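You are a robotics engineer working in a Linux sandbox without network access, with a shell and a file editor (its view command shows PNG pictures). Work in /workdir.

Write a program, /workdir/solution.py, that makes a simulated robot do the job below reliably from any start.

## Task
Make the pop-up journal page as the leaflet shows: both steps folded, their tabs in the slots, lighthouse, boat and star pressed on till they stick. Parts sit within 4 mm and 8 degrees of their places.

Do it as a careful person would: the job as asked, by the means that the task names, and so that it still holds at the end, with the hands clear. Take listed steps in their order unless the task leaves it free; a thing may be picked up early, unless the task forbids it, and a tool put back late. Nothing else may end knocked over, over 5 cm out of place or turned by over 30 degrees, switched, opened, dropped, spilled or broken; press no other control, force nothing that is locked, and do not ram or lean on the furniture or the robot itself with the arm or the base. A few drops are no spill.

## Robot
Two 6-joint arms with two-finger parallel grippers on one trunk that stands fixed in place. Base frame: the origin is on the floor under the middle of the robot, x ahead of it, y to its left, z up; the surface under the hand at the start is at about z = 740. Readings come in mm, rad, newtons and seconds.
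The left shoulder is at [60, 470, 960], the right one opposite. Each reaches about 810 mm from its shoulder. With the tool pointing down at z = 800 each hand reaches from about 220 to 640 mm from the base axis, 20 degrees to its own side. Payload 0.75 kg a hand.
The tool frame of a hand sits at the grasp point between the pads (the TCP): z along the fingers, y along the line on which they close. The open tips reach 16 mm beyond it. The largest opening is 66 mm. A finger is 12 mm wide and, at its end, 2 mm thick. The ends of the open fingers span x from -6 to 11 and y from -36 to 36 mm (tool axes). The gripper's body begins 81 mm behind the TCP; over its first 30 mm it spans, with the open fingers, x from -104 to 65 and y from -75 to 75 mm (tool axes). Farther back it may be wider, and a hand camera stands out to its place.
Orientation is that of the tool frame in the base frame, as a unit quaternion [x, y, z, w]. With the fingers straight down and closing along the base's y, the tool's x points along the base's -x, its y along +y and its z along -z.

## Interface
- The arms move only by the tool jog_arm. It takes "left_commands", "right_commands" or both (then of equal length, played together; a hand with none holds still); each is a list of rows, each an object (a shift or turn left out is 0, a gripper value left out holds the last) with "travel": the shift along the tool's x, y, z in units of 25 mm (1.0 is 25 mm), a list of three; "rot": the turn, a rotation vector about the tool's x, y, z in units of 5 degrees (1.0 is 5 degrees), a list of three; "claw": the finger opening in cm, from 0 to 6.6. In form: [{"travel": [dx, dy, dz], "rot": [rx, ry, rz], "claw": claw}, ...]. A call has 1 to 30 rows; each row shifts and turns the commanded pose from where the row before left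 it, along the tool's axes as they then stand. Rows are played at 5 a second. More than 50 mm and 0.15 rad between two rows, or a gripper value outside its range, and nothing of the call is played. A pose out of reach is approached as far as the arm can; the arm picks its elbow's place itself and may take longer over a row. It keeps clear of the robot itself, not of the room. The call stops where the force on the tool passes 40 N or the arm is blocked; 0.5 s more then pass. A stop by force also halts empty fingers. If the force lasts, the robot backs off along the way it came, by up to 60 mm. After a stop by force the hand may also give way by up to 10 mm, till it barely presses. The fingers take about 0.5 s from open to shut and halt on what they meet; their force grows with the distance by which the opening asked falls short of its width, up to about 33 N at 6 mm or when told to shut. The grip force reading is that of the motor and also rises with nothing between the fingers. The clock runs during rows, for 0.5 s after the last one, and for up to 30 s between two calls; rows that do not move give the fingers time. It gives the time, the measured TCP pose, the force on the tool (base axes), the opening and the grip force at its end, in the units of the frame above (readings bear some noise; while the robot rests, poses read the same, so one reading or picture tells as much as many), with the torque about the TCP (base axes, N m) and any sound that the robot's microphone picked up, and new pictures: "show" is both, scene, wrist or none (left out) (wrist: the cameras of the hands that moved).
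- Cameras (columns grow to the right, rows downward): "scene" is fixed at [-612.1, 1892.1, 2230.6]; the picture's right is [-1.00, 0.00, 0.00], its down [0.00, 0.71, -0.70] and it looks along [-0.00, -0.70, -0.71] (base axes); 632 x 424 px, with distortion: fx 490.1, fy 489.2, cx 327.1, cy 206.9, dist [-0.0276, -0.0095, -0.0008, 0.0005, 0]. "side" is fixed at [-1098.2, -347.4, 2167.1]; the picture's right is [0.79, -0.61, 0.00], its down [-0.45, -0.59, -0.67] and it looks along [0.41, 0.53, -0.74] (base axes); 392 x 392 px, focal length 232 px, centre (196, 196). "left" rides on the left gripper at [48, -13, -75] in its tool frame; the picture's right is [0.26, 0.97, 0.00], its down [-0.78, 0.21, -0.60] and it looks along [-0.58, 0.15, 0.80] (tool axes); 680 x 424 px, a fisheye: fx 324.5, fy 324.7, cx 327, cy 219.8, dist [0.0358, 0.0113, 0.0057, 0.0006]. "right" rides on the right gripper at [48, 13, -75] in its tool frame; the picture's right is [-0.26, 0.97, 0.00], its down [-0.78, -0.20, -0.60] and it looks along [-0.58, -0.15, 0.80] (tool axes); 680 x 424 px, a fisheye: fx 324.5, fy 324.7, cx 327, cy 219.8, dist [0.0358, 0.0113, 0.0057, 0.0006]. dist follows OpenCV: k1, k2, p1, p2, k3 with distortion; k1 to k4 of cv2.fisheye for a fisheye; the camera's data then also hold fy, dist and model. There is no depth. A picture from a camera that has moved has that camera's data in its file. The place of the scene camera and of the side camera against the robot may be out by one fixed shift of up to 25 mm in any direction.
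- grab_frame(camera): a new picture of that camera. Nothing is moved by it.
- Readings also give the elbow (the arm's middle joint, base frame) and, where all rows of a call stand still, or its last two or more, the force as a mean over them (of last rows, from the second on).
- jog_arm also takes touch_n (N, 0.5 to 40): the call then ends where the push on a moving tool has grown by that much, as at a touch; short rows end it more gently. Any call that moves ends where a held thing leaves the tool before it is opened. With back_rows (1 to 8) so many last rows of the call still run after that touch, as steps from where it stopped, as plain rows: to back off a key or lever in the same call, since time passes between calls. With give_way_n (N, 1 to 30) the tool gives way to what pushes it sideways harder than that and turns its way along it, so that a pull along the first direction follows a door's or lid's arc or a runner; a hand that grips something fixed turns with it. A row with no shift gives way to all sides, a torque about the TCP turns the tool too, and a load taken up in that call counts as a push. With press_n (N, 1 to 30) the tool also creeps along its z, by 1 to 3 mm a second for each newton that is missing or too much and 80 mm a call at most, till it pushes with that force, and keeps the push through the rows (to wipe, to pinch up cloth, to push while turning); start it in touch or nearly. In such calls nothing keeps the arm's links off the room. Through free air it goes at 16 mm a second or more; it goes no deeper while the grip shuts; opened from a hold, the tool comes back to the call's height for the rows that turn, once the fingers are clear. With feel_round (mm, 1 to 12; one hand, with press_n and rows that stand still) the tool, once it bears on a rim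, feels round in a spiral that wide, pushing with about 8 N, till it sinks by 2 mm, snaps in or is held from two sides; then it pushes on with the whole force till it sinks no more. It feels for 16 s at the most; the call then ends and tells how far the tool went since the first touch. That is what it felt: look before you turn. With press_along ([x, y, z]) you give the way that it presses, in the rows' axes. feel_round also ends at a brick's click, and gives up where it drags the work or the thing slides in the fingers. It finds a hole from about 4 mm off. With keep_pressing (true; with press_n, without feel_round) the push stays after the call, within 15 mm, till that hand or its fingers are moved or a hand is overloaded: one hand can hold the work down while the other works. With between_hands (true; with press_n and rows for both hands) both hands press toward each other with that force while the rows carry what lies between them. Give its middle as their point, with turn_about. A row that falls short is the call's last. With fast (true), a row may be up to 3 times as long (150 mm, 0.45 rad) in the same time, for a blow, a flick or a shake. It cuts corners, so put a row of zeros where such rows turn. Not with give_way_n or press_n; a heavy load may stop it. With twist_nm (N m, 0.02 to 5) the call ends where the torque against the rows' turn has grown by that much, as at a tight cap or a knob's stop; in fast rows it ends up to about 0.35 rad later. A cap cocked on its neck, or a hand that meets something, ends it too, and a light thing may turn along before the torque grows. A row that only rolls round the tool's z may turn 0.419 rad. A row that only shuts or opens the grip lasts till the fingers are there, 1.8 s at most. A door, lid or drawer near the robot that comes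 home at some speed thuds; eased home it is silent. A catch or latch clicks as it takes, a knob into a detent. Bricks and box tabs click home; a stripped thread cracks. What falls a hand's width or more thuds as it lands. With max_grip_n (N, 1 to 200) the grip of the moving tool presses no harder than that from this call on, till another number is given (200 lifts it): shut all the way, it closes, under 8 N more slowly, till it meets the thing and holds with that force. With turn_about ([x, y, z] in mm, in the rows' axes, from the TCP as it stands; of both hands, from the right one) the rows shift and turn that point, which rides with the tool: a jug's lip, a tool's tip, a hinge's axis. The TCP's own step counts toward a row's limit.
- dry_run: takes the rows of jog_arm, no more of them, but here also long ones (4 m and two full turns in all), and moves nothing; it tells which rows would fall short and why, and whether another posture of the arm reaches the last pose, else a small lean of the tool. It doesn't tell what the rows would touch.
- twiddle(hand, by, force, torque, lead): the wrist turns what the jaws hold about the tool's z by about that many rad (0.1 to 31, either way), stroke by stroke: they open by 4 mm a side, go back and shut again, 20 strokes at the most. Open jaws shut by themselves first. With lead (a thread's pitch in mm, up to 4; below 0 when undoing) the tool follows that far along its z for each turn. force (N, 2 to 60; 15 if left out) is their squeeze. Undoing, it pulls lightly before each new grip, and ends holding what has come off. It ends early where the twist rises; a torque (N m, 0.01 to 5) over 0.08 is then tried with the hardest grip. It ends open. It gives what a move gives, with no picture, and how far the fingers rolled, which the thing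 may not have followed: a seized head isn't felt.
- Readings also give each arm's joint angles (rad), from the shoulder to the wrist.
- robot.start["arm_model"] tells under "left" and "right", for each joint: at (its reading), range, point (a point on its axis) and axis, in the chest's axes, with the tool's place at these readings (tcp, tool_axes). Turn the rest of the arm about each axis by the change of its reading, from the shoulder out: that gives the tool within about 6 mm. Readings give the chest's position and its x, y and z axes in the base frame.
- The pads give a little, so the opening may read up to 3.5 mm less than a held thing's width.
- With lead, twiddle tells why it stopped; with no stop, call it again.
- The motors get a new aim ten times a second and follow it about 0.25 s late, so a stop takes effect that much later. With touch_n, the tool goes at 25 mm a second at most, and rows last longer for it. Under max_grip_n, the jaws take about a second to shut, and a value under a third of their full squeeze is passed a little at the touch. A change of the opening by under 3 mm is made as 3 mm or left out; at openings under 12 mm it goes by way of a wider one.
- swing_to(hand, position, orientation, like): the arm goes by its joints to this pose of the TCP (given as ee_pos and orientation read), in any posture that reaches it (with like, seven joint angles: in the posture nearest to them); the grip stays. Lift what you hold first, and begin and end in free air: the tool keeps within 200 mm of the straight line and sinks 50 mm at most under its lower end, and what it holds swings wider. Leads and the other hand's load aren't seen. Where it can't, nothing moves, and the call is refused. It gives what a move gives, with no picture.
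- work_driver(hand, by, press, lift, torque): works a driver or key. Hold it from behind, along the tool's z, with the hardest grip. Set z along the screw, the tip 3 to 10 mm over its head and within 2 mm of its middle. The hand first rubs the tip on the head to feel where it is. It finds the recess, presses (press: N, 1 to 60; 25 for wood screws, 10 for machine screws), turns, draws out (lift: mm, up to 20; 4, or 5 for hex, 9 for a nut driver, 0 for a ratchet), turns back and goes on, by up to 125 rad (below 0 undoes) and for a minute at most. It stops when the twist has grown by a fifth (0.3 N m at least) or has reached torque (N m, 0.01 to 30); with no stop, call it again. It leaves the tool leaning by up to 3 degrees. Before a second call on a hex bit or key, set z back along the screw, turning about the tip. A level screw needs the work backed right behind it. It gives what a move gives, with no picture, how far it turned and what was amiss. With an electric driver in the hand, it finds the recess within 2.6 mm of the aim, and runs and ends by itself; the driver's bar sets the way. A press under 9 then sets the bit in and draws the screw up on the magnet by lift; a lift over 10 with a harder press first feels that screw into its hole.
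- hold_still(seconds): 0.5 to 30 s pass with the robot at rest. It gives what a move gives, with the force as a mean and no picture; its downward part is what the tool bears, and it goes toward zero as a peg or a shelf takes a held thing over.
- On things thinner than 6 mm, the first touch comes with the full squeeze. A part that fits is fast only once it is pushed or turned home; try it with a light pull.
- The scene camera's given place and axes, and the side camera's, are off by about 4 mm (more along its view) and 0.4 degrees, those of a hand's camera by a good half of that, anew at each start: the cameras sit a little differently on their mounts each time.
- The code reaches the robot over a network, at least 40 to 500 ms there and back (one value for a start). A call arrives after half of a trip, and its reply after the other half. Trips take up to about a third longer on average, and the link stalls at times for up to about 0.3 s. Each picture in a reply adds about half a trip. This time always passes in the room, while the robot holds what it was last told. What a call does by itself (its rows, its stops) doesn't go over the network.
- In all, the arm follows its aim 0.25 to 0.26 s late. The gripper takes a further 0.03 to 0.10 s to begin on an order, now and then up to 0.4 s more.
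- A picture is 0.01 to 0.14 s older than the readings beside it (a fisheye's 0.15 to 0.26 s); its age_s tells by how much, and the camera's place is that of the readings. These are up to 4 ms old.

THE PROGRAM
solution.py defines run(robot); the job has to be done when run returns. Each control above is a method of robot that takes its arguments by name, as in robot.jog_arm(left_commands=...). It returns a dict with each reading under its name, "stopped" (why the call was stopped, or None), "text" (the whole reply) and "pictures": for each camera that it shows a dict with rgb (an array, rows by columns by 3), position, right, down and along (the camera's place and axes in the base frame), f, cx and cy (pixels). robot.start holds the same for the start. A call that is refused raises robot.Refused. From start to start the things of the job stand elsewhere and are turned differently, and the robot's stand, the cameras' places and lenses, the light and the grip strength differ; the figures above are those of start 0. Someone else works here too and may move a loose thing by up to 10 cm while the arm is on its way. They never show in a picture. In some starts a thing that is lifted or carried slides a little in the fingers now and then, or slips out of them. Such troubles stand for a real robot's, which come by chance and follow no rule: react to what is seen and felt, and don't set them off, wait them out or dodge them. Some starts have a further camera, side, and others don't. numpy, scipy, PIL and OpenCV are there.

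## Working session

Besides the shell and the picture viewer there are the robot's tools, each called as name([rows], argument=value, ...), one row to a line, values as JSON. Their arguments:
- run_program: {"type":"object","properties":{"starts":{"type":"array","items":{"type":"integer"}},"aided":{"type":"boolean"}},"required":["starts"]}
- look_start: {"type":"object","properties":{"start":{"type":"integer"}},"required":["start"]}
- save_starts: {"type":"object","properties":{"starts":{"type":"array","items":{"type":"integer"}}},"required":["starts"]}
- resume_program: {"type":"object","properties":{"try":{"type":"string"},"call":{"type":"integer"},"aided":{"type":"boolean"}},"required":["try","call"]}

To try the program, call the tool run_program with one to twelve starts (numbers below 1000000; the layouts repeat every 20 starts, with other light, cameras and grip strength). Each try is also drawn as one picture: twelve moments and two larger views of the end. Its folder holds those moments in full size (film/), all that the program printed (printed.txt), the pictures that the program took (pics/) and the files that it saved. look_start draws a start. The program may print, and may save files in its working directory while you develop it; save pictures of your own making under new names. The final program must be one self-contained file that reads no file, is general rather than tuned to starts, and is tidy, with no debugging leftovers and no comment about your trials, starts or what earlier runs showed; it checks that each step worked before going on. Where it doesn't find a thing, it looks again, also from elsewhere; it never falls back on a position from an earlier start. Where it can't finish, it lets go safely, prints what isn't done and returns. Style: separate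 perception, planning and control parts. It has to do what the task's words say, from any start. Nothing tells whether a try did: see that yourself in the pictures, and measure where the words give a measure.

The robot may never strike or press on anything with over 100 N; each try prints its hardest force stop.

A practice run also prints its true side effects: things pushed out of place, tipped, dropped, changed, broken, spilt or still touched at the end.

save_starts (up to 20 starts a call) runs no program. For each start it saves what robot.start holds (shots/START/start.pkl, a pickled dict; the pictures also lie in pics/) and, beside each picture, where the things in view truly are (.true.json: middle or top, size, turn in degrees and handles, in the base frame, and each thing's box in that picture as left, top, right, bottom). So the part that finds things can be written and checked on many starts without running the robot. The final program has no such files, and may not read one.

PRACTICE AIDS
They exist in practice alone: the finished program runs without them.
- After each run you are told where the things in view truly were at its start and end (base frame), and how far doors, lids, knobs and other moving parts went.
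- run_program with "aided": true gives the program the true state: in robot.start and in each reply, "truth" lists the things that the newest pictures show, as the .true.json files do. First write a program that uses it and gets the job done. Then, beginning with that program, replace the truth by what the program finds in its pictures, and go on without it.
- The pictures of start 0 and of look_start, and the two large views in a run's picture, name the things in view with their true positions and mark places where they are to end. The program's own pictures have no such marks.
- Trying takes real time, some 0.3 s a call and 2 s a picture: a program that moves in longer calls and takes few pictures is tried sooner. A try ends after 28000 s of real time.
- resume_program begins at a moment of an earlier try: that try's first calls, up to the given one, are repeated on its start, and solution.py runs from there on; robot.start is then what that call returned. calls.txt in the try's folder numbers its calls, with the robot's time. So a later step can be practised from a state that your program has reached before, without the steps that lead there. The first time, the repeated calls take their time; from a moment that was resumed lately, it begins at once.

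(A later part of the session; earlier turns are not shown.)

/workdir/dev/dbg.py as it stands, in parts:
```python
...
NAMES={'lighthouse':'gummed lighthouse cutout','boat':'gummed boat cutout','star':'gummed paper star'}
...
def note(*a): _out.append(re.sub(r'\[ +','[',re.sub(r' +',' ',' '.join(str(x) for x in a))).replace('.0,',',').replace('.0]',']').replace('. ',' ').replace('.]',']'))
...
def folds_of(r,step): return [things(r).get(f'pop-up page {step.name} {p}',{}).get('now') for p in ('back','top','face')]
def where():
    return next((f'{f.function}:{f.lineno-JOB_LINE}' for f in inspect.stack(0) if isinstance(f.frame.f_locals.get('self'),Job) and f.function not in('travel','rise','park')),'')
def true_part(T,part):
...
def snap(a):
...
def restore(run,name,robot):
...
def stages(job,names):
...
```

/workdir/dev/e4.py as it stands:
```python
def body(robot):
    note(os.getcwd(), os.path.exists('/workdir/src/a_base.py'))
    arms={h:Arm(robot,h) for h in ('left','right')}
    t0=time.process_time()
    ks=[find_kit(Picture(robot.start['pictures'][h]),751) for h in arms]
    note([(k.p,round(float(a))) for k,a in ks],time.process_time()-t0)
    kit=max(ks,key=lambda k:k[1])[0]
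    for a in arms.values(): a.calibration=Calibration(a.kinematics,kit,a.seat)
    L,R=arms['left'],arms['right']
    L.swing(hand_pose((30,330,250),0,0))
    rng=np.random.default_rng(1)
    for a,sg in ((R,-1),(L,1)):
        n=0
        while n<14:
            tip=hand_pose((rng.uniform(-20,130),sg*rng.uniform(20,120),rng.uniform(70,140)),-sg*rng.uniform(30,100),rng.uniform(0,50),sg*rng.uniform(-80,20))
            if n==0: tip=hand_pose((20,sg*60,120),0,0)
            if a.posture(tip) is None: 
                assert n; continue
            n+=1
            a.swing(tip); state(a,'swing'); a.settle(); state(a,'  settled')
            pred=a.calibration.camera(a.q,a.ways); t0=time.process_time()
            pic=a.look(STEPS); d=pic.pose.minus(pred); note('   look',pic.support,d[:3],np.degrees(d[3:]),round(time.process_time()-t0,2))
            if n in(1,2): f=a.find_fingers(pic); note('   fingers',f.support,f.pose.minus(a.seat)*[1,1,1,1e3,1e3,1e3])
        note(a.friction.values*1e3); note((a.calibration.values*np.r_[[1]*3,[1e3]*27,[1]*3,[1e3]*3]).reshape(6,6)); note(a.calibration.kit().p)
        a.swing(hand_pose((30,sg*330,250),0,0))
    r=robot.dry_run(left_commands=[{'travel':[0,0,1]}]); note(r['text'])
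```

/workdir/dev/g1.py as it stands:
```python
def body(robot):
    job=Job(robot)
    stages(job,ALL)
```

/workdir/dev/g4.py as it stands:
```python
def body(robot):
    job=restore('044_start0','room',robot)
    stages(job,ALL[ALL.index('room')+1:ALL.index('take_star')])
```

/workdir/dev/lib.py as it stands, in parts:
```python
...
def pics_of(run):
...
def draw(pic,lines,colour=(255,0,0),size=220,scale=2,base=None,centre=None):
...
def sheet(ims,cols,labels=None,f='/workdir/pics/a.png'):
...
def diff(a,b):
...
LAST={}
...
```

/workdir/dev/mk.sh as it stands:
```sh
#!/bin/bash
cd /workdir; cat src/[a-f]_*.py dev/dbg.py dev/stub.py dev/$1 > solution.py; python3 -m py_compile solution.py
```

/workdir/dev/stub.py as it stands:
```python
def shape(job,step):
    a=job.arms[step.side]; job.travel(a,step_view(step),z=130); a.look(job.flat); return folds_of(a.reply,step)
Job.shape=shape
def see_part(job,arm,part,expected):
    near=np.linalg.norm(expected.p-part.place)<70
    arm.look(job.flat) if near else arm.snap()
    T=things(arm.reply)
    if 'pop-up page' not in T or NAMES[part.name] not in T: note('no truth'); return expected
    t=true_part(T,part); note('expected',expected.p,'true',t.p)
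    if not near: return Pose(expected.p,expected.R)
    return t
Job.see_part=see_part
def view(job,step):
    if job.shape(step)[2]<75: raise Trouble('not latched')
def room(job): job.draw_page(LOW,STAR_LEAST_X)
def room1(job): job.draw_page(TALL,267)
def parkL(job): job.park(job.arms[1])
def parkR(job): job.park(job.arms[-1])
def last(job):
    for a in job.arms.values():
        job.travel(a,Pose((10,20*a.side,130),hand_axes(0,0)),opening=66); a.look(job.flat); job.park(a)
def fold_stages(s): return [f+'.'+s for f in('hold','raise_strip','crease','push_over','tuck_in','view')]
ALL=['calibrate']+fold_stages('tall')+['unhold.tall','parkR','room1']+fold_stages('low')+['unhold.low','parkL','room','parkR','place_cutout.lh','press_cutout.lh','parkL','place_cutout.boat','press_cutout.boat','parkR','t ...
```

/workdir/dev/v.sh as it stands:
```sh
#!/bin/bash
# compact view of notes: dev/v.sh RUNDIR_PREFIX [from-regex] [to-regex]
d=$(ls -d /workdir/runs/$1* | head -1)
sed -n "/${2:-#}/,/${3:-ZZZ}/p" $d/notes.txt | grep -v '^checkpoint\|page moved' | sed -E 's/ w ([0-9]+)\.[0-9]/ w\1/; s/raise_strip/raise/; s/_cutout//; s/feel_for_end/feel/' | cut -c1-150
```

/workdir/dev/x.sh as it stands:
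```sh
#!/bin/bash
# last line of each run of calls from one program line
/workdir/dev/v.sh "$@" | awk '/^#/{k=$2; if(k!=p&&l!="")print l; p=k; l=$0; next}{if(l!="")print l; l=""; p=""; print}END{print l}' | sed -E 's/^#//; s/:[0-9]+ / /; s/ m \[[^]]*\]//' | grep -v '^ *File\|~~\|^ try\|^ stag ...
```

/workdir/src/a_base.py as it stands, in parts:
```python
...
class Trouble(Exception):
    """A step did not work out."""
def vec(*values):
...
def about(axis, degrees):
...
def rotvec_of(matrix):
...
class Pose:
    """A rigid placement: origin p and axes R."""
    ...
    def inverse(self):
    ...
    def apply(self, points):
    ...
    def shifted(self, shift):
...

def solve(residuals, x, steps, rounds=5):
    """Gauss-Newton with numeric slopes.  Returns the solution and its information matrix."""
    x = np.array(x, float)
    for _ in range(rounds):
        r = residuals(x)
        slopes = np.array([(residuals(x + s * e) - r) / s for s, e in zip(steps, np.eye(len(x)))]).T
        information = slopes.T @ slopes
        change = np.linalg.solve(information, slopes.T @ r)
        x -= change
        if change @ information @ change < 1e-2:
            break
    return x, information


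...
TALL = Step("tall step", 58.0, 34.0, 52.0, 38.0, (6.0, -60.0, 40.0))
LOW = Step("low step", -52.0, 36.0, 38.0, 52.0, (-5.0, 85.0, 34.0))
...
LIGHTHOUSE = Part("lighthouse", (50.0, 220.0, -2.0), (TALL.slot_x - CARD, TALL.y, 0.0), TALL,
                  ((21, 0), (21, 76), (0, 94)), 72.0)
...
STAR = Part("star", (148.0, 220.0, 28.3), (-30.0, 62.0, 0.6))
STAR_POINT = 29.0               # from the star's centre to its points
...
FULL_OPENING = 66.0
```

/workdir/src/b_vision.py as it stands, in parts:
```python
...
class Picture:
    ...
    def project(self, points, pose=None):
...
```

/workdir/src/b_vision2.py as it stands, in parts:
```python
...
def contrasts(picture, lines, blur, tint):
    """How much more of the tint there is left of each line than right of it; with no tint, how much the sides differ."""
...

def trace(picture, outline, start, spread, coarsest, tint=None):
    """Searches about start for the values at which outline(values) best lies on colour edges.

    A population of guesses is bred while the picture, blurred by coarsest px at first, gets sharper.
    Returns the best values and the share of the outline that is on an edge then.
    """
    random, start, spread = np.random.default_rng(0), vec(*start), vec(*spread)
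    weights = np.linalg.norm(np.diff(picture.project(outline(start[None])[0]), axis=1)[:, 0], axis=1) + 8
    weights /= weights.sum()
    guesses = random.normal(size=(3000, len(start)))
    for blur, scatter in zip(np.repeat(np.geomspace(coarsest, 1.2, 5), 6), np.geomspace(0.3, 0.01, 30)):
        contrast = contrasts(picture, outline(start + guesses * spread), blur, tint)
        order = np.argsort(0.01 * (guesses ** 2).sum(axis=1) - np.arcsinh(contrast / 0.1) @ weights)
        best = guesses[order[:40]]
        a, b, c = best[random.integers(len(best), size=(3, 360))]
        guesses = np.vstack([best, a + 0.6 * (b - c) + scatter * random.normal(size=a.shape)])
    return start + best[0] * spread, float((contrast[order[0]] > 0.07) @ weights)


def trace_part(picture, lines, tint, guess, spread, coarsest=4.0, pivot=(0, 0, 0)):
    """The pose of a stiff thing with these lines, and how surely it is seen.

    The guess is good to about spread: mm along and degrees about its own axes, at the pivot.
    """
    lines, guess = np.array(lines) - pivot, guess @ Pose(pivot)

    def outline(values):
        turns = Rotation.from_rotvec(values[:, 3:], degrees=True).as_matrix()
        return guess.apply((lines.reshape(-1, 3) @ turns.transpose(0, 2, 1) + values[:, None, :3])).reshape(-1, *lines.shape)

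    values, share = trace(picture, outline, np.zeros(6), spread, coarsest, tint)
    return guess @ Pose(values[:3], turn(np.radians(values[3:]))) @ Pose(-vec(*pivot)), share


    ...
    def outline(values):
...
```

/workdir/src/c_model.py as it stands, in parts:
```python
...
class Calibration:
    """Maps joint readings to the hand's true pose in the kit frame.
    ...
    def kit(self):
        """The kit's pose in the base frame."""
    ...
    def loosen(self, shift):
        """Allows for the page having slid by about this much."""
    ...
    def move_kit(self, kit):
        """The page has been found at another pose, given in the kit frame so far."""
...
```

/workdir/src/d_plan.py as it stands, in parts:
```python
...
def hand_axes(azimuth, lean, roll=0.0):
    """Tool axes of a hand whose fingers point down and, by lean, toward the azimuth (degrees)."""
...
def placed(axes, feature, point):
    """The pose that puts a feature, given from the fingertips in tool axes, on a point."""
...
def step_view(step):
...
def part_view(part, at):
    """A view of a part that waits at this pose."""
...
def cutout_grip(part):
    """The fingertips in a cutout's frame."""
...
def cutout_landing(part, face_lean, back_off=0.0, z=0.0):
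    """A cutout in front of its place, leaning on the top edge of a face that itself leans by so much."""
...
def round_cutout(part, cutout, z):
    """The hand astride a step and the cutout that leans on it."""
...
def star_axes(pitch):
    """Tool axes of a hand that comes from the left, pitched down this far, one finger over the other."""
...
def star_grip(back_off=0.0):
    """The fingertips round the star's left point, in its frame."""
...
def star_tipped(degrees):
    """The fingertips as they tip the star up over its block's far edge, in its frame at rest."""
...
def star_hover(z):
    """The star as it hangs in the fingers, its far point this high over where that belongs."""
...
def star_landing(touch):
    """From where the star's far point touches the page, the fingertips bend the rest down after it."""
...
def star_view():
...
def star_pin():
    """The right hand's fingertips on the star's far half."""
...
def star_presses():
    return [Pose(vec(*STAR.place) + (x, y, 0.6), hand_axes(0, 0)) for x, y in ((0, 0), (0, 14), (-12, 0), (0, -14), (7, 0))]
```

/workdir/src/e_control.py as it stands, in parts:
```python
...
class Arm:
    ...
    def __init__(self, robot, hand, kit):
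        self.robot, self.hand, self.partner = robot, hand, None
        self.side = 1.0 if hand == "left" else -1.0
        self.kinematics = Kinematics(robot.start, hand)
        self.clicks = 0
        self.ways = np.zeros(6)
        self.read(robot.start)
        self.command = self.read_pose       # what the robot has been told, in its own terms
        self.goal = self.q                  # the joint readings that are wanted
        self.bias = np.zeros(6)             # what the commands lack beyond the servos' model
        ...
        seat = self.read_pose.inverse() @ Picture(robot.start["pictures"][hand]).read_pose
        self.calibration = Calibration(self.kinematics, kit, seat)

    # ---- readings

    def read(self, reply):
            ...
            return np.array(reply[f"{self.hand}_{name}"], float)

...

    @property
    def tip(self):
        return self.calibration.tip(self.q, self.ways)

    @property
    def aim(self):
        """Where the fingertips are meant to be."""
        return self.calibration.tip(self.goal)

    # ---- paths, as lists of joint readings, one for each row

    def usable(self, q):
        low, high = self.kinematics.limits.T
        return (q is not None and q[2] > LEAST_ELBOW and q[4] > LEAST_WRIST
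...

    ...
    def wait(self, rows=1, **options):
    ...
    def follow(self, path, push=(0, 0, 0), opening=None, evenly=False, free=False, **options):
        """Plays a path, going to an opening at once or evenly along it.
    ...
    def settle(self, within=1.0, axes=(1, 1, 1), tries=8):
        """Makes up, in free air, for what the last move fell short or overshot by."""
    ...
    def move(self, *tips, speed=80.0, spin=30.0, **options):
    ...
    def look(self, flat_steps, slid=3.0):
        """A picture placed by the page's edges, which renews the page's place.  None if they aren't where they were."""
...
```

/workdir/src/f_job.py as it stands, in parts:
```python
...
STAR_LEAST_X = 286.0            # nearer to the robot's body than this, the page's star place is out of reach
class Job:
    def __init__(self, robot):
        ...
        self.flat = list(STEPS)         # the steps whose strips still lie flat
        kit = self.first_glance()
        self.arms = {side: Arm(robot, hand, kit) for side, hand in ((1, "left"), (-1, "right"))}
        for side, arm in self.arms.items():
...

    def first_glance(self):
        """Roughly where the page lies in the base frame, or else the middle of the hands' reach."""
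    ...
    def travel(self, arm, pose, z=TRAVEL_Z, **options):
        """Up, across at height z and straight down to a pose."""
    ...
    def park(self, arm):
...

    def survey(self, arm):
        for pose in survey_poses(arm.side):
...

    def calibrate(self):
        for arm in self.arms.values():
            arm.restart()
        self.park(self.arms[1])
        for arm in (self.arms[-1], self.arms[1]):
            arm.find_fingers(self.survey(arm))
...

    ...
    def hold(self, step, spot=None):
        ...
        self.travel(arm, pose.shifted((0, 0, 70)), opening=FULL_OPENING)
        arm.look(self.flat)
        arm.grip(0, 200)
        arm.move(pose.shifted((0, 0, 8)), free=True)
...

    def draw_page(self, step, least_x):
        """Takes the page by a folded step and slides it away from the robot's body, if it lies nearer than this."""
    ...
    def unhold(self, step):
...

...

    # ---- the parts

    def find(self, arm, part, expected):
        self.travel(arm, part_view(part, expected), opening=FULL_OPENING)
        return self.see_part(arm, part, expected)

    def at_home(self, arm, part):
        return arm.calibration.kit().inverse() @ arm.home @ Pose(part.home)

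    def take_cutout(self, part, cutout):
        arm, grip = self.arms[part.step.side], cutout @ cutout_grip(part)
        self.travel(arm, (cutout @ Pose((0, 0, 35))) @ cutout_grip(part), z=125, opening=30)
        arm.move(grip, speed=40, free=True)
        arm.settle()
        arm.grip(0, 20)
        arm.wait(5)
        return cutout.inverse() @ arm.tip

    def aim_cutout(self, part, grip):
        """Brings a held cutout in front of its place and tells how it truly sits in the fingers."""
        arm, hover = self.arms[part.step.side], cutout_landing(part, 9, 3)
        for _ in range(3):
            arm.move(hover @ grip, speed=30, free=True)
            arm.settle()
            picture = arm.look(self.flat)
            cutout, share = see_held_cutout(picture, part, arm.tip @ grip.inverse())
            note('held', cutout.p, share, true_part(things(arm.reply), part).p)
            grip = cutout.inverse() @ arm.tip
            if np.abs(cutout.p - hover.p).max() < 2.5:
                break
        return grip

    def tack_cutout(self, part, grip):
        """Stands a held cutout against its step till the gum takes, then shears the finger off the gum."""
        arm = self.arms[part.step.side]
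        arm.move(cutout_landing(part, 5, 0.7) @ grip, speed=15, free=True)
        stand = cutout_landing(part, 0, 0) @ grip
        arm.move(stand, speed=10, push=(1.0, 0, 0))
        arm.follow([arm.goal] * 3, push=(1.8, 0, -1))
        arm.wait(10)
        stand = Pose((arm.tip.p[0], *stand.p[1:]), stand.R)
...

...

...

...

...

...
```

View /workdir/pics/a.png

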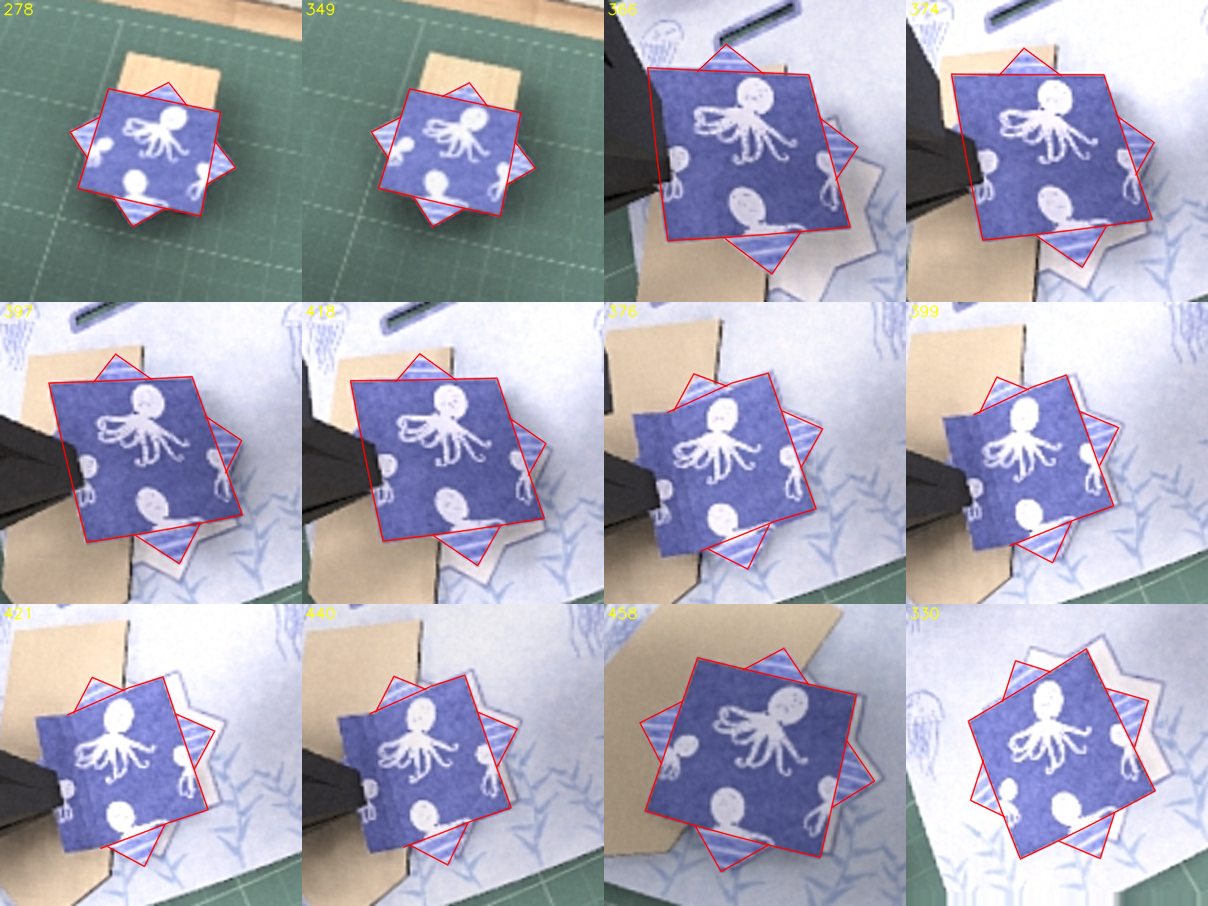

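```bash
cd /workdir && cat > dev/ed.py <<'E'
def sub(f,a,b,new):
    f='/workdir/'+f; s=open(f).read(); i=s.index(a); j=s.index(b,i) if b else len(s); open(f,'w').write(s[:i]+new+s[j:])
def rep(f,a,b):
    f='/workdir/'+f; s=open(f).read(); assert s.count(a)==1,(s.count(a),a); open(f,'w').write(s.replace(a,b))
E
python3 - <<'E'
exec(open('dev/ed.py').read())
sub('src/f_job.py','    # ---- the parts',None,'''    # ---- the parts

    def find(self, arm, part):
        """Where a part waits."""
        expected = arm.calibration.kit().inverse() @ arm.home @ Pose(part.home)
        self.travel(arm, part_view(part, expected), opening=FULL_OPENING)
        picture = arm.snap()
        if part is STAR:
            pose, share = see_star(picture, expected, (8, 8, 3, 1, 1, 6), tint=None)
        else:
            pose, share = see_cutout(picture, part, expected, (8, 8, 3, 1, 5, 5), hidden=10)
        if share < 0.6:
            raise Trouble(f"the {part.name} is not to be seen")
        return pose

    def take_cutout(self, part, cutout):
        arm, grip = self.arms[part.step.side], cutout @ cutout_grip(part)
        self.travel(arm, (cutout @ Pose((0, 0, 35))) @ cutout_grip(part), z=125, opening=30)
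        arm.move(grip, speed=40, free=True)
        arm.settle()
        grip = cutout.inverse() @ arm.tip
        arm.grip(0, 20)
        arm.wait(5)
        arm.move(arm.aim.shifted((0, 0, 25)), speed=25)
        return Pose(grip.p * (0, 1, 1), cutout_grip(part).R)

    def aim_cutout(self, part, grip):
        """Brings a held cutout in front of its place and tells how it truly sits in the fingers."""
        arm, hover = self.arms[part.step.side], cutout_landing(part, self.leans[part.step], 5, 7)
        for _ in range(3):
            arm.move(hover @ grip, speed=30, free=True)
            arm.settle(1.5)
            cutout, share = see_held_cutout(self.look(arm), part, arm.tip @ grip.inverse())
            grip = cutout.inverse() @ arm.tip
            if np.abs(cutout.p - hover.p).max() < 2.5:
                break
        return grip

    def stand_cutout(self, part, grip):
        """Leans a held cutout on its step, then shears the finger off its gum."""
        arm, lean = self.arms[part.step.side], self.leans[part.step]
        arm.move(cutout_landing(part, lean, 1, 3.5) @ grip, speed=15, free=True)
        arm.settle(1.0, (0.7, 1, 0.5), tries=4)
        stand = cutout_landing(part, lean) @ grip
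        arm.move(stand, speed=10, push=(0, 0, -1))
        arm.grip(7)
        arm.move(stand.shifted((0, 0, -6)), speed=10, push=(0, 0, -3))
        arm.grip(24)
        arm.move(stand.shifted((0, 0, 40)), speed=30)

    def place_cutout(self, part):
        arm = self.arms[part.step.side]
        grip = self.take_cutout(part, self.find(arm, part))
        self.travel(arm, cutout_landing(part, self.leans[part.step], 10, 60) @ grip, z=part.grip_z + 60)
        self.look(arm)
        self.stand_cutout(part, self.aim_cutout(part, grip))

    def press_cutout(self, part):
        arm, step, cutout = self.arms[part.step.side], part.step, cutout_landing(part, self.leans[part.step])
        wide = min(FULL_OPENING, step.depth + 22)
        arm.move(round_cutout(part, cutout, part.grip_z + 35), opening=wide)
        self.hold(step, (-25, -92 * step.side, 41))
        self.look(arm)
        arm.move(round_cutout(part, cutout, step.height + 8), speed=40, free=True)
        arm.settle(1.5, tries=4)
        arm.move(round_cutout(part, cutout, step.height), round_cutout(part, cutout, step.height / 2), speed=15)
        arm.grip(0, 25)
        arm.wait(6)
        arm.move(round_cutout(part, Pose(part.place), step.height / 2), speed=10)
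        arm.wait(18)
        arm.grip(wide)
        arm.move(arm.aim.shifted((0, 0, 90)), speed=30)
        self.unhold(step)

    def take_star(self):
        arm = self.arms[1]
        star = self.find(arm, STAR)
        self.travel(arm, star @ star_grip(25), z=130, opening=14)
        arm.settle()
        arm.move(star @ star_grip(), speed=20, free=True)
        arm.settle()
        arm.grip(0, 4)
        arm.wait(6)
        arm.move(*[star @ star_tipped(degrees) for degrees in (10, 20, 32)], speed=15)
        arm.grip(0, 15)
        arm.move(arm.aim.shifted((0, 0, 30)), speed=30)

    def press_down(self, arm, pose, force):
        arm.move(pose.shifted((0, 0, 9)), speed=40, free=True)
        arm.move(pose, speed=15)
        arm.follow([arm.goal] * 3, push=(0, 0, -force))

    def let_up(self, arm):
        arm.follow([arm.goal] * 3)
        arm.move(arm.aim.shifted((0, 0, 15)), speed=20)

    def aim_star(self, grip, offset):
        """Brings the held star just over its place, as the other hand's camera sees it, and tells its grip."""
        arm, other = self.arms[1], self.arms[-1]
        hover = star_hover(5).shifted(offset)
        other.move(star_view(), opening=FULL_OPENING, free=True)
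        for _ in range(4):
            star, share = see_star(self.look(other), arm.tip @ grip.inverse(), (4, 4, 3, 4, 2, 4), (0, 4), 22)
            grip = star.inverse() @ arm.tip
            miss, yaw = hover.apply(-STAR_POINT * Y) - star.apply(-STAR_POINT * Y), yaw_of(star)
            if np.linalg.norm(miss) < 3 and abs(yaw) < 2.5:
                break
            arm.move(placed(about(Z, -yaw) @ star.R, -STAR_POINT * Y, hover.apply(-STAR_POINT * Y)) @ grip,
                     speed=20, free=True)
            arm.settle(1.5, tries=3)
        return grip, arm.tip.shifted(miss - 5 * Z)

    def lay_star(self):
        arm, other = self.arms[1], self.arms[-1]
        grip, offset = Pose((0, STAR_POINT - 8.6, 0), about(X, -49) @ star_axes(41)), vec(1, -1.5, 0)
        hover = star_hover(14) @ grip
        arm.move(hover.shifted((20, 145, 55)), hover.shifted((0, 0, 25)), hover, free=True)
        self.travel(other, star_view(), opening=FULL_OPENING)
        for tries_left in range(4, -1, -1):
            grip, touch = self.aim_star(grip, offset)
            poses = star_landing(touch)
            arm.move(*poses, speed=15)
            star, share = see_star(self.look(other), Pose(STAR.place), (4, 4, 0.3, 5, 2, 4), (20, 6), 11)
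            miss = (star.p + Y - STAR.place) * (1, 1, 0)
            other.grip(0, 200)
            if np.linalg.norm(miss) < 2.2 and abs(yaw_of(star)) < 4 or not tries_left:
                break
            offset -= 0.5 * miss
            self.press_down(other, star_pin().shifted((0, -35, -1)), 10)
            arm.move(*poses[::-1], poses[0].shifted((0, -15, 25)), speed=20)
            self.let_up(other)
            arm.move(poses[0].shifted((0, 0, 14)), speed=20, free=True)
        other.move(star_pin().shifted((0, 0, 30)))
        self.press_down(other, star_pin(), 15)
        other.wait(10)
        arm.grip(10)
        arm.move(arm.aim.shifted((0, 20, 0)), speed=15)
        arm.move(arm.aim.shifted((0, 20, 30)), speed=30)
        self.let_up(other)
        other.move(star_view())
        self.park(other)

    def press_star(self):
        arm = self.arms[1]
        self.travel(arm, star_presses()[0].shifted((0, 0, 60)), z=120, opening=FULL_OPENING)
        star, share = see_star(self.look(arm), Pose(STAR.place), (4, 4, 0.3, 0.5, 0.5, 5))
        arm.grip(0, 200)
        for pose in star_presses():
            self.press_down(arm, pose, 20)
            arm.wait(10)
            self.let_up(arm)
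''')
rep('src/f_job.py','''    def survey(self, arm):''','''    def look(self, arm):
        """A picture placed by the page's edges.  Both arms learn from it where the page has slid to."""
        before = arm.calibration.kit()
        picture = arm.look(self.flat) or arm.look(self.flat, slid=12.0)
        if picture is None:
            raise Trouble("the page is not where it was")
        slid = flattened(before.inverse() @ arm.calibration.kit())
        if np.linalg.norm(slid.p) > 2 or abs(yaw_of(slid)) > 1:
            arm.partner.calibration.move_kit(slid)
        return picture

    def survey(self, arm):''')
s=open('src/f_job.py').read()
s=s.replace("        arm.look(self.flat)\n","        self.look(arm)\n").replace("        kit = self.first_glance()\n","        self.leans = {}                 # by how much each folded step's face leans back\n        kit = self.first_glance()\n")
open('src/f_job.py','w').write(s)
rep('src/a_base.py','def solve(','''def yaw_of(pose):
    return math.degrees(math.atan2(pose.R[1, 0], pose.R[0, 0]))


def flattened(pose):
    """The part of a pose that lies in the plane z = 0."""
    return Pose(pose.p * (1, 1, 0), about(Z, yaw_of(pose)))


def solve(''')
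rep('src/d_plan.py',"((0, 0), (0, 14), (-12, 0), (0, -14), (7, 0))","((0, 0), (0, 15), (0, -15))")
open('dev/stub.py','w').write('''def shape(job,step):
    a=job.arms[step.side]; job.travel(a,step_view(step),z=130); job.look(a); return folds_of(a.reply,step)
Job.shape=shape
def _logged(f):
    def g(picture,*a,**k):
        pose,share=f(picture,*a,**k); part=a[0] if isinstance(a[0],Part) else STAR; T={t['name']:t for t in _pics[-1]['truth'] or []}
        t=true_part(T,part) if 'pop-up page' in T and NAMES[part.name] in T else None
        note('SEE',f.__name__[4:],pose.p,round(yaw_of(pose),1),'sh',round(share,2),*(['err',pose.p-t.p,round(yaw_of(pose)-yaw_of(t),1)] if t else [])); return pose,share
    return g
see_star,see_cutout,see_held_cutout=map(_logged,(see_star,see_cutout,see_held_cutout))
def view(job,step):
    f=job.shape(step); job.leans[step]=90-f[0]
    if f[2]<75: raise Trouble('not latched')
def room(job): job.draw_page(LOW,STAR_LEAST_X)
def room1(job): job.draw_page(TALL,267)
def parkL(job): job.park(job.arms[1])
def parkR(job): job.park(job.arms[-1])
def last(job):
    for a in job.arms.values():
        job.travel(a,Pose((10,20*a.side,130),hand_axes(0,0)),opening=66); job.look(a); job.park(a)
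def fold_stages(s): return [f+'.'+s for f in('hold','raise_strip','crease','push_over','tuck_in','view')]
ALL=['calibrate']+fold_stages('tall')+['unhold.tall','parkR','room1']+fold_stages('low')+['unhold.low','parkL','room','parkR','place_cutout.lh','press_cutout.lh','parkL','parkR','place_cutout.boat','press_cutout.boat','parkR','parkL','take_star','lay_star','press_star','parkL','last']
''')
open('dev/g4.py','w').write('''def body(robot):
    job=restore('044_start0','room',robot); job.leans={TALL:6,LOW:4}
    stages(job,ALL[ALL.index('room')+1:])
''')
E
sed -i "s/'travel','rise','park')/'travel','rise','park','look')/" dev/dbg.py; dev/mk.sh g4.py
```

```text
(no output)
```

resume_program(try="044_start0", call=194, aided=true)

```text
start 0: the program ran to its end; ended at 733 s after 174 calls; force stops 0; side effects: none; picture: runs/053_start0/film.png
truly, at the start (base frame, mm): gummed lighthouse cutout middle [302.0, 250.0, 796.0], turned -90.0 degrees; gummed boat cutout middle [300.0, -190.0, 783.0], turned -90.0 degrees; gummed paper star middle [400.0, 250.0, 779.0], turned -90.0 degrees; pop-up page low step back middle [341.0, -22.0, 750.0], turned to 0.1 degrees (shut 90.0, open 0.0); pop-up page middle [252.0, 30.0, 750.0], turned -90.0 degrees; pop-up page low step top middle [386.0, -22.0, 750.0], turned to 0.0 degrees (shut 90.0, open 0.0); pop-up project board middle [330.0, 30.0, 759.0], turned -90.0 degrees; pop-up page tall step back middle [348.0, 88.0, 750.0], turned to 0.1 degrees (shut 90.0, open 0.0); pop-up page low step face middle [431.0, -22.0, 750.0], turned to 0.0 degrees (shut 90.0, open 0.0); pop-up page tall step top middle [393.0, 88.0, 750.0], turned to 0.0 degrees (shut 90.0, open 0.0); pop-up page tall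 step face middle [438.0, 88.0, 750.0], turned to 0.0 degrees (shut 90.0, open 0.0); cotton cloth middle [498.0, 569.0, 759.0], its own corners [[570.0, 681.0, 755.0], [473.0, 645.0, 741.0], [364.0, 637.0, 741.0], [544.0, 463.0, 741.0]], 31% lying open; pop-up leaflet middle [613.0, 28.0, 873.0], turned -90.0 degrees
truly, at the end (base frame, mm): gummed lighthouse cutout middle [305.0, 250.0, 796.0], turned -90.0 degrees; gummed boat cutout middle [315.0, -19.0, 785.0], turned -92.0 degrees; gummed paper star middle [272.0, 97.0, 752.0], turned -92.0 degrees; pop-up page tall step top middle [355.0, 89.0, 802.0], turned to 92.8 degrees (shut 90.0, open 0.0); pop-up page low step top middle [343.0, -20.0, 788.0], turned to 92.8 degrees (shut 90.0, open 0.0); cotton cloth middle [498.0, 569.0, 759.0], its own corners [[570.0, 681.0, 755.0], [473.0, 645.0, 741.0], [364.0, 637.0, 741.0], [544.0, 463.0, 741.0]], 31% lying open; pop-up page tall step face middle [335.0, 90.0, 776.0], turned to 87.8 degrees (shut 90.0, open 0.0); pop-up page tall step back middle [373.0, 88.0, 776.0], turned to 87.2 degrees (shut 90.0, open 0.0); pop-up page low step face middle [316.0, -19.0, 769.0], turned to 88.6 degrees (shut 90.0, open 0.0); pop-up page low step back middle [368.0, -22.0, 769.0], turned to 87.3 degrees (shut 90.0, open 0.0); pop-up page middle [299.0, 33.0, 750.0], turned -92.0 degrees; pop-up project board middle [331.0, 31.0, 759.0], turned -90.0 degrees
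truly, parts that move: pop-up page low step back turns from 90 (shut) to 0 (open) degrees: 0.1 at the start, 0.1 to 87.4 on the way, 87.3 at the end; pop-up page low step top turns from 90 (shut) to 0 (open) degrees: 0 at the start, 0 to 93.5 on the way, 92.8 at the end; pop-up page tall step back turns from 90 (shut) to 0 (open) degrees: 0.1 at the start, 0.1 to 87.4 on the way, 87.2 at the end; pop-up page low step face turns from 90 (shut) to 0 (open) degrees: 0 at the start, 0 to 88.7 on the way, 88.6 at the end; pop-up page tall step top turns from 90 (shut) to 0 (open) degrees: 0 at the start, 0 to 95.4 on the way, 92.8 at the end; pop-up page tall step face turns from 90 (shut) to 0 (open) degrees: 0 at the start, 0 to 87.9 on the way, 87.8 at the end
```

```bash
cd /workdir && dev/x.sh 053 '#' press_cutout.boat | grep -v ' hold\| unhold' | cut -c1-120 | head -75;  dev/x.sh 053 take_star | grep 'SEE\|lay_star l'
```

```text
196 r [31 -331 253] w66 pg298,30,-3
198 find l [-56 219 103] w65 pg298,30,-3 [-9.7 220.8 -1.6] yaw 3.0 tilt 85 [84 95 85]
199 find l [-56 219 102] w65 pg298,30,-3 [-9.7 220.8 -1.6] yaw 3.0 tilt 85 [84 95 85]
SEE cutout [-7.9 213.3 -3.3] 8.0 sh 0.6 err [1.8 -7.5 -1.7] 5.0
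202 take l [-27 215 101] w29 pg298,30,-3 [-9.7 220.8 -1.6] yaw 3.0 tilt 85 [84 95 85]
203 take l [-22 215 65] w29 pg298,30,-3 [-9.7 220.8 -1.6] yaw 3.0 tilt 85 [84 95 85]
204 take l [-22 214 67] w29 pg298,30,-3 [-9.7 220.8 -1.6] yaw 3.0 tilt 85 [84 95 85]
205 take l [-21 213 68] w0 pg298,30,-3 [-9.7 220.8 -1.6] yaw 3.0 tilt 85 [84 95 85]
206 take l [-21 213 68] w0 pg298,30,-3 [-9.7 220.8 -1.6] yaw 3.0 tilt 85 [84 95 85]
207 take l [-24 213 93] w0 pg298,30,-3 [-9.7 220.8 -1.6] yaw 3.0 tilt 85 [84 95 85]
210 place l [31 58 129] w0 pg298,30,-3 [-9.7 220.8 -1.6] yaw 3.0 tilt 85 [84 95 85]
211 place l [31 58 129] w0 pg298,30,-3 [-9.7 220.8 -1.6] yaw 3.0 tilt 85 [84 95 85]
212 aim l [34 58 78] w0 pg298,30,-3 [-9.7 220.8 -1.6] yaw 3.0 tilt 85 [84 95 85]
213 aim l [34 58 78] w0 pg298,30,-3 [-9.7 220.8 -1.6] yaw 3.0 tilt 85 [84 95 85]
SEE held [19.3 56.8 6.9] 0.8 sh 0.06 err [29 -164 8.6] -2.2
214 stand l [39 59 74] w0 pg298,30,-3 [-9.7 220.8 -1.6] yaw 3.0 tilt 85 [84 95 85]
216 stand l [39 61 74] w0 pg298,30,-3 [-9.7 220.8 -1.6] yaw 3.0 tilt 85 [84 95 85]
217 stand l [41 60 72] w0 pg298,30,-3 [-9.7 220.8 -1.6] yaw 3.0 tilt 85 [84 95 85]
218 stand l [42 59 72] w6 pg298,30,-3 [-9.7 220.8 -1.6] yaw 3.0 tilt 85 [84 95 85]
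219 stand l [40 61 62] w6 pg298,30,-3 [-9.7 220.8 -1.6] yaw 3.0 tilt 85 [84 95 85]
220 stand l [39 62 60] w24 pg298,30,-3 [-9.7 220.8 -1.6] yaw 3.0 tilt 85 [84 95 85]
221 stand l [43 59 111] w24 pg298,30,-3 [-9.7 220.8 -1.6] yaw 3.0 tilt 85 [84 95 85]
222 press l [55 59 107] w60 pg298,30,-3 [-9.7 220.8 -1.6] yaw 3.0 tilt 85 [84 95 85]
231 press l [63 55 108] w60 pg299,30,-3 [-9.7 220.8 -1.6] yaw 3.0 tilt 85 [84 95 85]
232 press l [56 59 60] w60 pg299,30,-3 [-9.7 220.8 -1.6] yaw 3.0 tilt 85 [84 95 85]
233 press l [51 58 25] w60 pg299,30,-3 [-9.7 220.8 -1.6] yaw 3.0 tilt 85 [84 95 85]
234 press l [52 58 25] w38 pg298,30,-3 [-8.7 220.8 -1.6] yaw 3.0 tilt 85 [87 94 88]
235 press l [52 58 25] w38 pg298,31,-3 [-8.6 219.9 -1.6] yaw 3.0 tilt 85 [87 94 88]
236 press l [52 59 25] w38 pg298,31,-3 [-8.6 219.9 -1.6] yaw 3.0 tilt 85 [87 93 88]
237 press l [51 59 25] w38 pg298,31,-3 [-8.6 219.9 -1.6] yaw 3.0 tilt 85 [87 93 88]
238 press l [49 58 26] w59 pg298,31,-3 [-8.6 219.9 -1.6] yaw 3.0 tilt 85 [87 93 88]
239 press l [49 56 117] w59 pg298,31,-3 [-8.6 219.9 -1.6] yaw 3.0 tilt 85 [87 93 88]
243 l [32 329 254] w65 pg298,31,-3
245 r [31 -329 252] w66 pg298,31,-3
247 find r [-47 -222 107] w66 pg298,31,-3 [14.5 -219.5 -1.8] yaw 3.0 tilt 90 [86 94 88]
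248 find r [-47 -222 107] w66 pg298,31,-3 [14.5 -219.5 -1.8] yaw 3.0 tilt 90 [86 94 88]
SEE cutout [19.2 -215.5 -1.2] 7.5 sh 0.95 err [4.7 4.1 0.6] 4.5
251 take r [23 -216 91] w30 pg298,31,-3 [14.5 -219.5 -1.8] yaw 3.0 tilt 90 [86 94 88]
252 take r [19 -215 56] w30 pg298,31,-3 [14.5 -219.5 -1.8] yaw 3.0 tilt 90 [86 94 88]
254 take r [20 -216 56] w30 pg298,31,-3 [14.5 -219.5 -1.8] yaw 3.0 tilt 90 [86 94 88]
255 take r [21 -217 57] w1 pg298,31,-3 [14.5 -219.5 -0.8] yaw 3.0 tilt 90 [86 94 88]
256 take r [21 -217 57] w1 pg298,31,-3 [14.6 -220.5 -0.8] yaw 3.0 tilt 90 [86 94 88]
257 take r [21 -217 81] w1 pg298,31,-3 [12.3 -219.7 23.2] yaw 4.0 tilt 88 [86 94 88]
260 place r [10 -52 117] w1 pg298,31,-3 [4.6 -54.2 59.6] yaw -4.0 tilt 81 [86 94 88]
261 place r [10 -52 117] w1 pg298,31,-3 [4.6 -54.2 59.6] yaw -4.0 tilt 81 [86 94 88]
262 aim r [17 -55 62] w1 pg298,31,-3 [8.5 -53.4 4.6] yaw 0.0 tilt 81 [86 94 88]
265 aim r [17 -53 64] w1 pg298,31,-3 [9.4 -51.4 6.6] yaw 1.0 tilt 81 [86 94 88]
266 aim r [17 -53 64] w1 pg298,31,-3 [9.4 -52.4 6.6] yaw 1.0 tilt 81 [86 94 88]
SEE held [8 -51.8 7.2] 1.1 sh 1.0 err [-1.4 0.6 0.6] 0.1
267 stand r [22 -53 60] w1 pg298,31,-3 [14 -52 2.5] yaw -1.0 tilt 82 [86 94 88]
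268 stand r [22 -53 58] w1 pg299,31,-3 [13 -52.1 0.5] yaw 0.0 tilt 82 [86 94 88]
269 stand r [22 -53 55] w6 pg299,31,-2 [12.9 -52.4 -0.3] yaw 0.0 tilt 80 [86 94 88]
270 stand r [21 -55 46] w6 pg299,31,-2 [12.9 -52.4 -0.3] yaw 0.0 tilt 80 [86 94 88]
271 stand r [21 -56 45] w24 pg299,31,-2 [12.9 -52.4 -0.3] yaw 0.0 tilt 80 [86 94 88]
272 stand r [23 -54 96] w24 pg299,31,-2 [12.9 -52.4 -0.3] yaw 0.0 tilt 80 [86 94 88]
273 press r [46 -51 91] w65 pg299,31,-2 [12.9 -52.4 -0.3] yaw 0.0 tilt 80 [86 94 88]
282 press r [41 -47 92] w65 pg300,31,-2 [11.9 -52.4 0.7] yaw 0.0 tilt 80 [86 94 88]
283 press r [46 -53 46] w65 pg300,31,-2 [11.9 -52.4 0.7] yaw 0.0 tilt 80 [86 94 88]
284 press r [43 -53 20] w65 pg300,31,-2 [11.9 -52.4 0.7] yaw 0.0 tilt 80 [86 94 88]
285 press r [44 -53 20] w54 pg300,31,-2 [17.2 -52.4 0.2] yaw 0.0 tilt 89 [87 93 89]
286 press r [44 -53 20] w54 pg300,31,-2 [17.2 -52.4 0.2] yaw 0.0 tilt 89 [87 93 89]
287 press r [44 -53 20] w54 pg300,31,-2 [17.2 -52.4 0.2] yaw 0.0 tilt 89 [87 93 89]
288 press r [44 -53 20] w54 pg300,31,-2 [17.2 -52.4 0.2] yaw 0.0 tilt 89 [87 93 89]
289 press r [42 -53 20] w65 pg300,31,-2 [17.2 -52.4 0.2] yaw 0.0 tilt 89 [87 93 89]
290 press r [42 -51 107] w65 pg300,31,-2 [17.2 -52.4 0.2] yaw 0.0 tilt 89 [87 93 89]
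294 r [34 -330 251] w65 pg300,31,-2
296 l [30 330 254] w65 pg300,31,-2
298 find l [43 218 134] w65 pg300,31,-2 [93.3 223.4 28.2] yaw 2.0 tilt 0
299 find l [43 218 134] w65 pg300,31,-2 [93.3 223.4 28.2] yaw 2.0 tilt 0
SEE star [109.5 216 31.1] -1.5 sh 0.96 err [16.3 -7.4 2.9] -3.5
301 take_star l [111 264 26] w14 pg300,31,-2 [93.3 223.4 28.2] yaw 2.0 tilt 0
302 take_star l [110 262 28] w14 pg300,31,-2 [93.3 223.4 28.2] yaw 2.0 tilt 0
303 take_star l [112 238 30] w14 pg300,31,-2 [93.3 223.4 28.2] yaw 2.0 tilt 0
305 take_star l [109 236 27] w14 pg300,31,-2 [93.3 223.4 28.2] yaw 2.0 tilt 0
306 take_star l [112 236 35] w0 pg300,30,-2 [94.3 222.4 32.2] yaw -1.0 tilt 0
311 lay_star l [-31 64 52] w0 pg300,30,-2 [-39.8 49.6 35.2] yaw -1.0 tilt 49
SEE star [-39.4 48.3 35 ] 0.7 sh 0.82 err [-0.7 -0.4 -0.2] 1.7
SEE star [-29.6 52.4 26.6] 0.6 sh 0.86 err [-0.7 -0.6 0.4] 2.6
318 lay_star l [-20 83 11] w0 pg300,32,-2 [-29.1 60 7.2] yaw 0.0 tilt 2
SEE star [-30.3 61.9 -1 ] -0.1 sh 0.88 err [-1.2 1.9 -8.2] -0.1
326 lay_star l [-21 84 10] w9 pg300,33,-2 [-30.1 61 4.2] yaw 0.0 tilt 0
327 lay_star l [-24 100 12] w9 pg300,33,-2 [-30.2 62 0.2] yaw 0.0 tilt 0
328 lay_star l [-20 122 41] w9 pg300,33,-2 [-30.2 62 0.2] yaw 0.0 tilt 0
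SEE star [-30.2 62 0.7] 0.0 sh 0.83 err [0 0 -0.5] 0.0
```

```bash
cd /workdir && grep -B1 'page moved' runs/053_start0/notes.txt | grep -v '^--' | cut -c1-110 | sed 's/ m \[.*//' | paste - - ; cat > /tmp/u.py <<'E'
exec(open('/workdir/dev/lib.py').read())
np.set_printoptions(precision=1)
P={e['n']:e for e in pics_of('053')}
ims=[];lab=[]
pic=P[199]['pic']
for sp in ((8,8,3,1,5,5),(6,6,1.5,1,5,5),(8,8,2,1,3,3)):
    f,sh=see_cutout(pic,LIGHTHOUSE,Pose((10.4,216.7,-1.8)),sp,10); print(f.p,np.degrees(rotvec_of(f.R)),sh)
    ims.append(draw(pic,LAST['lines'],size=200))
sheet(ims,3)
E
python3 /tmp/u.py
```

```text
#211 place_cutout:261 l [31 58 129]	 look 73 page moved [2.8 -1.7 -0.2] [-4.7] fit off [-2.2 -0.1 0.7] [0 -0.5 0 ]
#213 aim_cutout:239 l [34 58 78]	 look 52 page moved [0.4 -0.4 0 ] [0] fit off [-0.8 -0 0.5] [-0 -0.3 0 ]
#225 hold:84 r [-27 -89 71]	 look 119 page moved [-4.7 1.8 -0.3] [3] fit off [-0.2 -0.1 -0.3] [0 -0.1 0 ]
#231 press_cutout:269 l [63 55 108]	 look 55 page moved [5.1 -1.9 -0 ] [-2.9] fit off [-0 0.7 -0.1] [-0.1 -0 0 ]
#261 place_cutout:261 r [10 -52 117]	 look 71 page moved [-8.3 3.2 -0 ] [4.1] fit off [-2.1 -0.3 0.1] [0.1 -0.5 0 ]
#266 aim_cutout:239 r [17 -53 64]	 look 53 page moved [-0.6 -0.1 0.3] [0] fit off [-1 -0 0.1] [0 -0.3 0 ]
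#276 hold:84 l [-28 91 71]	 look 118 page moved [7.5 -3.1 -0.1] [-3.2] fit off [-0.3 0.1 -0.2] [-0 -0.1 0 ]
#282 press_cutout:269 r [41 -47 92]	 look 55 page moved [-4.8 -0.1 -0.3] [3.5] fit off [-0.4 0.6 -0 ] [-0 -0.1 0.1]
#315 aim_star:309 r [-40 15 74]	 look 123 page moved [0.1 0.9 -0.5] [-0.1] fit off [0.1 1.5 0.2] [-0.3 0.1 -0 ]
#317 aim_star:309 r [-40 13 73]	 look 123 page moved [-0.4 0 -0.1] [0] fit off [0.1 0.9 0.1] [-0.2 0.1 -0 ]
#319 lay_star:329 r [-40 12 72]	 look 120 page moved [-0.3 1.4 -0 ] [-0.1] fit off [0 0.8 0.1] [-0.2 0 -0 ]
#337 press_star:352 l [-31 60 61]	 look 132 page moved [5.5 1.3 0 ] [-3.5] fit off [0.1 -0.2 0.1] [0.1 0 -0 ]
#361 l [7 18 130]	 look 93 page moved [-0.8 0.2 0 ] [-0] fit off [-0.1 0.5 0 ] [-0.1 -0 -0 ]
#366 r [9 -19 129]	 look 87 page moved [-7.8 1.1 0.1] [3.8] fit off [-0.7 -0.2 -0.4] [0 -0.1 0.1]
[ 12.9 217.1   0.5] [ 0.   1.1 -0.1] 0.8651628816977381
[ 12.6 217.1  -0.2] [ 0.   1.8 -0.1] 0.8651628816977381
[ 13.1 217.1   0.2] [ 0.   1.2 -0. ] 0.8651628816977381
```

View /workdir/pics/a.png

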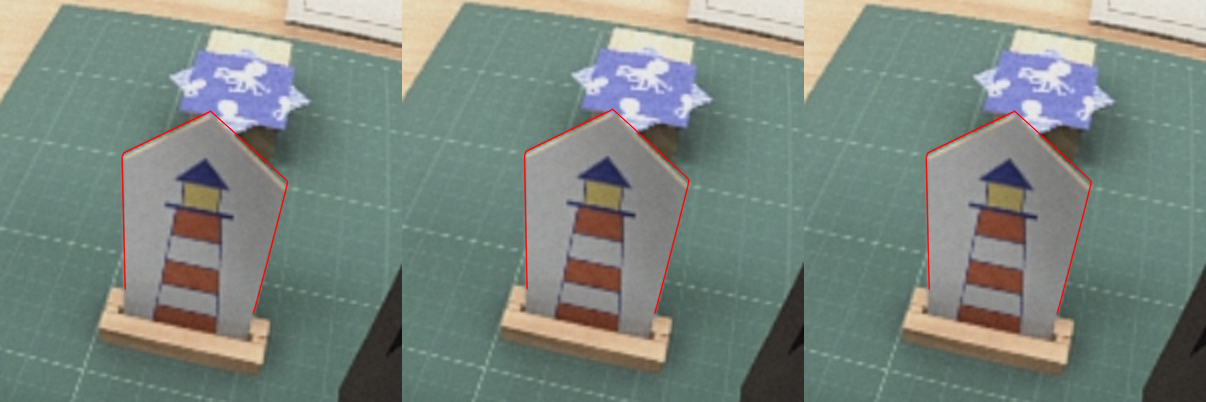

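```bash
cd /workdir && python3 - <<'E'
exec(open('dev/ed.py').read())
sub('src/b_vision2.py','def trace(','def trace_part','''def trace(picture, outline, start, spread, coarsest, tint=None):
    """Searches about start for the values at which outline(values) best lies on colour edges.

    A population of guesses is bred while the picture, blurred by coarsest px at first, gets sharper; that is
    repeated till the best result has come up twice.  Returns it and the share of the outline that is on an edge.
    """
    random, start, spread = np.random.default_rng(0), vec(*start), vec(*spread)
    weights = np.linalg.norm(np.diff(picture.project(outline(start[None])[0]), axis=1)[:, 0], axis=1) + 8
    weights /= weights.sum()

    def breed():
        guesses = random.normal(size=(3000, len(start)))
        for blur, scatter in zip(np.repeat(np.geomspace(coarsest, 1.2, 5), 6), np.geomspace(0.3, 0.01, 30)):
            contrast = contrasts(picture, outline(start + guesses * spread), blur, tint)
            costs = 0.01 * (guesses ** 2).sum(axis=1) - np.arcsinh(contrast / 0.1) @ weights
            order = np.argsort(costs)
            best = guesses[order[:40]]
            a, b, c = best[random.integers(len(best), size=(3, 360))]
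            guesses = np.vstack([best, a + 0.6 * (b - c) + scatter * random.normal(size=a.shape)])
        return costs[order[0]], start + best[0] * spread, float((contrast[order[0]] > 0.07) @ weights)

    results = [breed()]
    while len(results) < 2 or (len(results) < 6 and results[1][0] > results[0][0] + 0.02):
        results = sorted(results + [breed()], key=lambda result: result[0])
    return results[0][1:]


''')
sub('src/f_job.py','    def look(self, arm):','    def survey','''    def look(self, arm):
        """A picture placed by the page's edges.  Both arms learn from it where the page has slid to."""
        picture = arm.look(self.flat) or arm.look(self.flat, slid=12.0)
        if picture is None:
            raise Trouble("the page is not where it was")
        arm.partner.expect_page(arm.page)
        return picture

''')
rep('src/f_job.py','''        for arm in self.arms.values():
            arm.calibration.move_kit(slid)
            arm.calibration.loosen(4.0)
''','''        arm.expect_page(arm.page @ slid)
        arm.move(step_view(step), opening=FULL_OPENING, free=True)
        self.look(arm)
''')
rep('src/f_job.py',"expected = arm.calibration.kit().inverse() @ arm.home @ Pose(part.home)","expected = arm.page.inverse() @ Pose(part.home)")
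rep('src/f_job.py',"        arm, grip = self.arms[part.step.side], cutout @ cutout_grip(part)\n","        arm, cutout = self.arms[part.step.side], placed(flattened(cutout).R, part.grip_z * Z, cutout.apply(part.grip_z * Z))\n        grip = cutout @ cutout_grip(part)\n")
rep('src/f_job.py',"see_cutout(picture, part, expected, (8, 8, 3, 1, 5, 5), hidden=10)","see_cutout(picture, part, expected, (6, 6, 1.5, 1, 3, 2), hidden=10)")
rep('src/f_job.py',"see_star(picture, expected, (8, 8, 3, 1, 1, 6), tint=None)","see_star(picture, expected, (6, 6, 1.5, 1, 1, 4), tint=None)")
rep('src/e_control.py','''    # ---- paths, as lists''','''    @property
    def page(self):
        """How far the page has slid and turned since this arm was calibrated."""
        return flattened(self.home.inverse() @ self.calibration.kit())

    def expect_page(self, page):
        """Takes in where the page is said to be now, unless that is much where this arm has it."""
        slid = self.page.inverse() @ page
        if np.linalg.norm(slid.p) > 3 or abs(yaw_of(slid)) > 1.5:
            self.calibration.move_kit(slid)
            self.calibration.loosen(3.0)

    # ---- paths, as lists''')
rep('src/e_control.py',"        self.calibration = Calibration(self.kinematics, kit, seat)\n","        self.calibration = Calibration(self.kinematics, kit, seat)\n        self.home = kit                     # where this arm first found the page\n")
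E
dev/mk.sh g1.py
```

```text
(no output)
```

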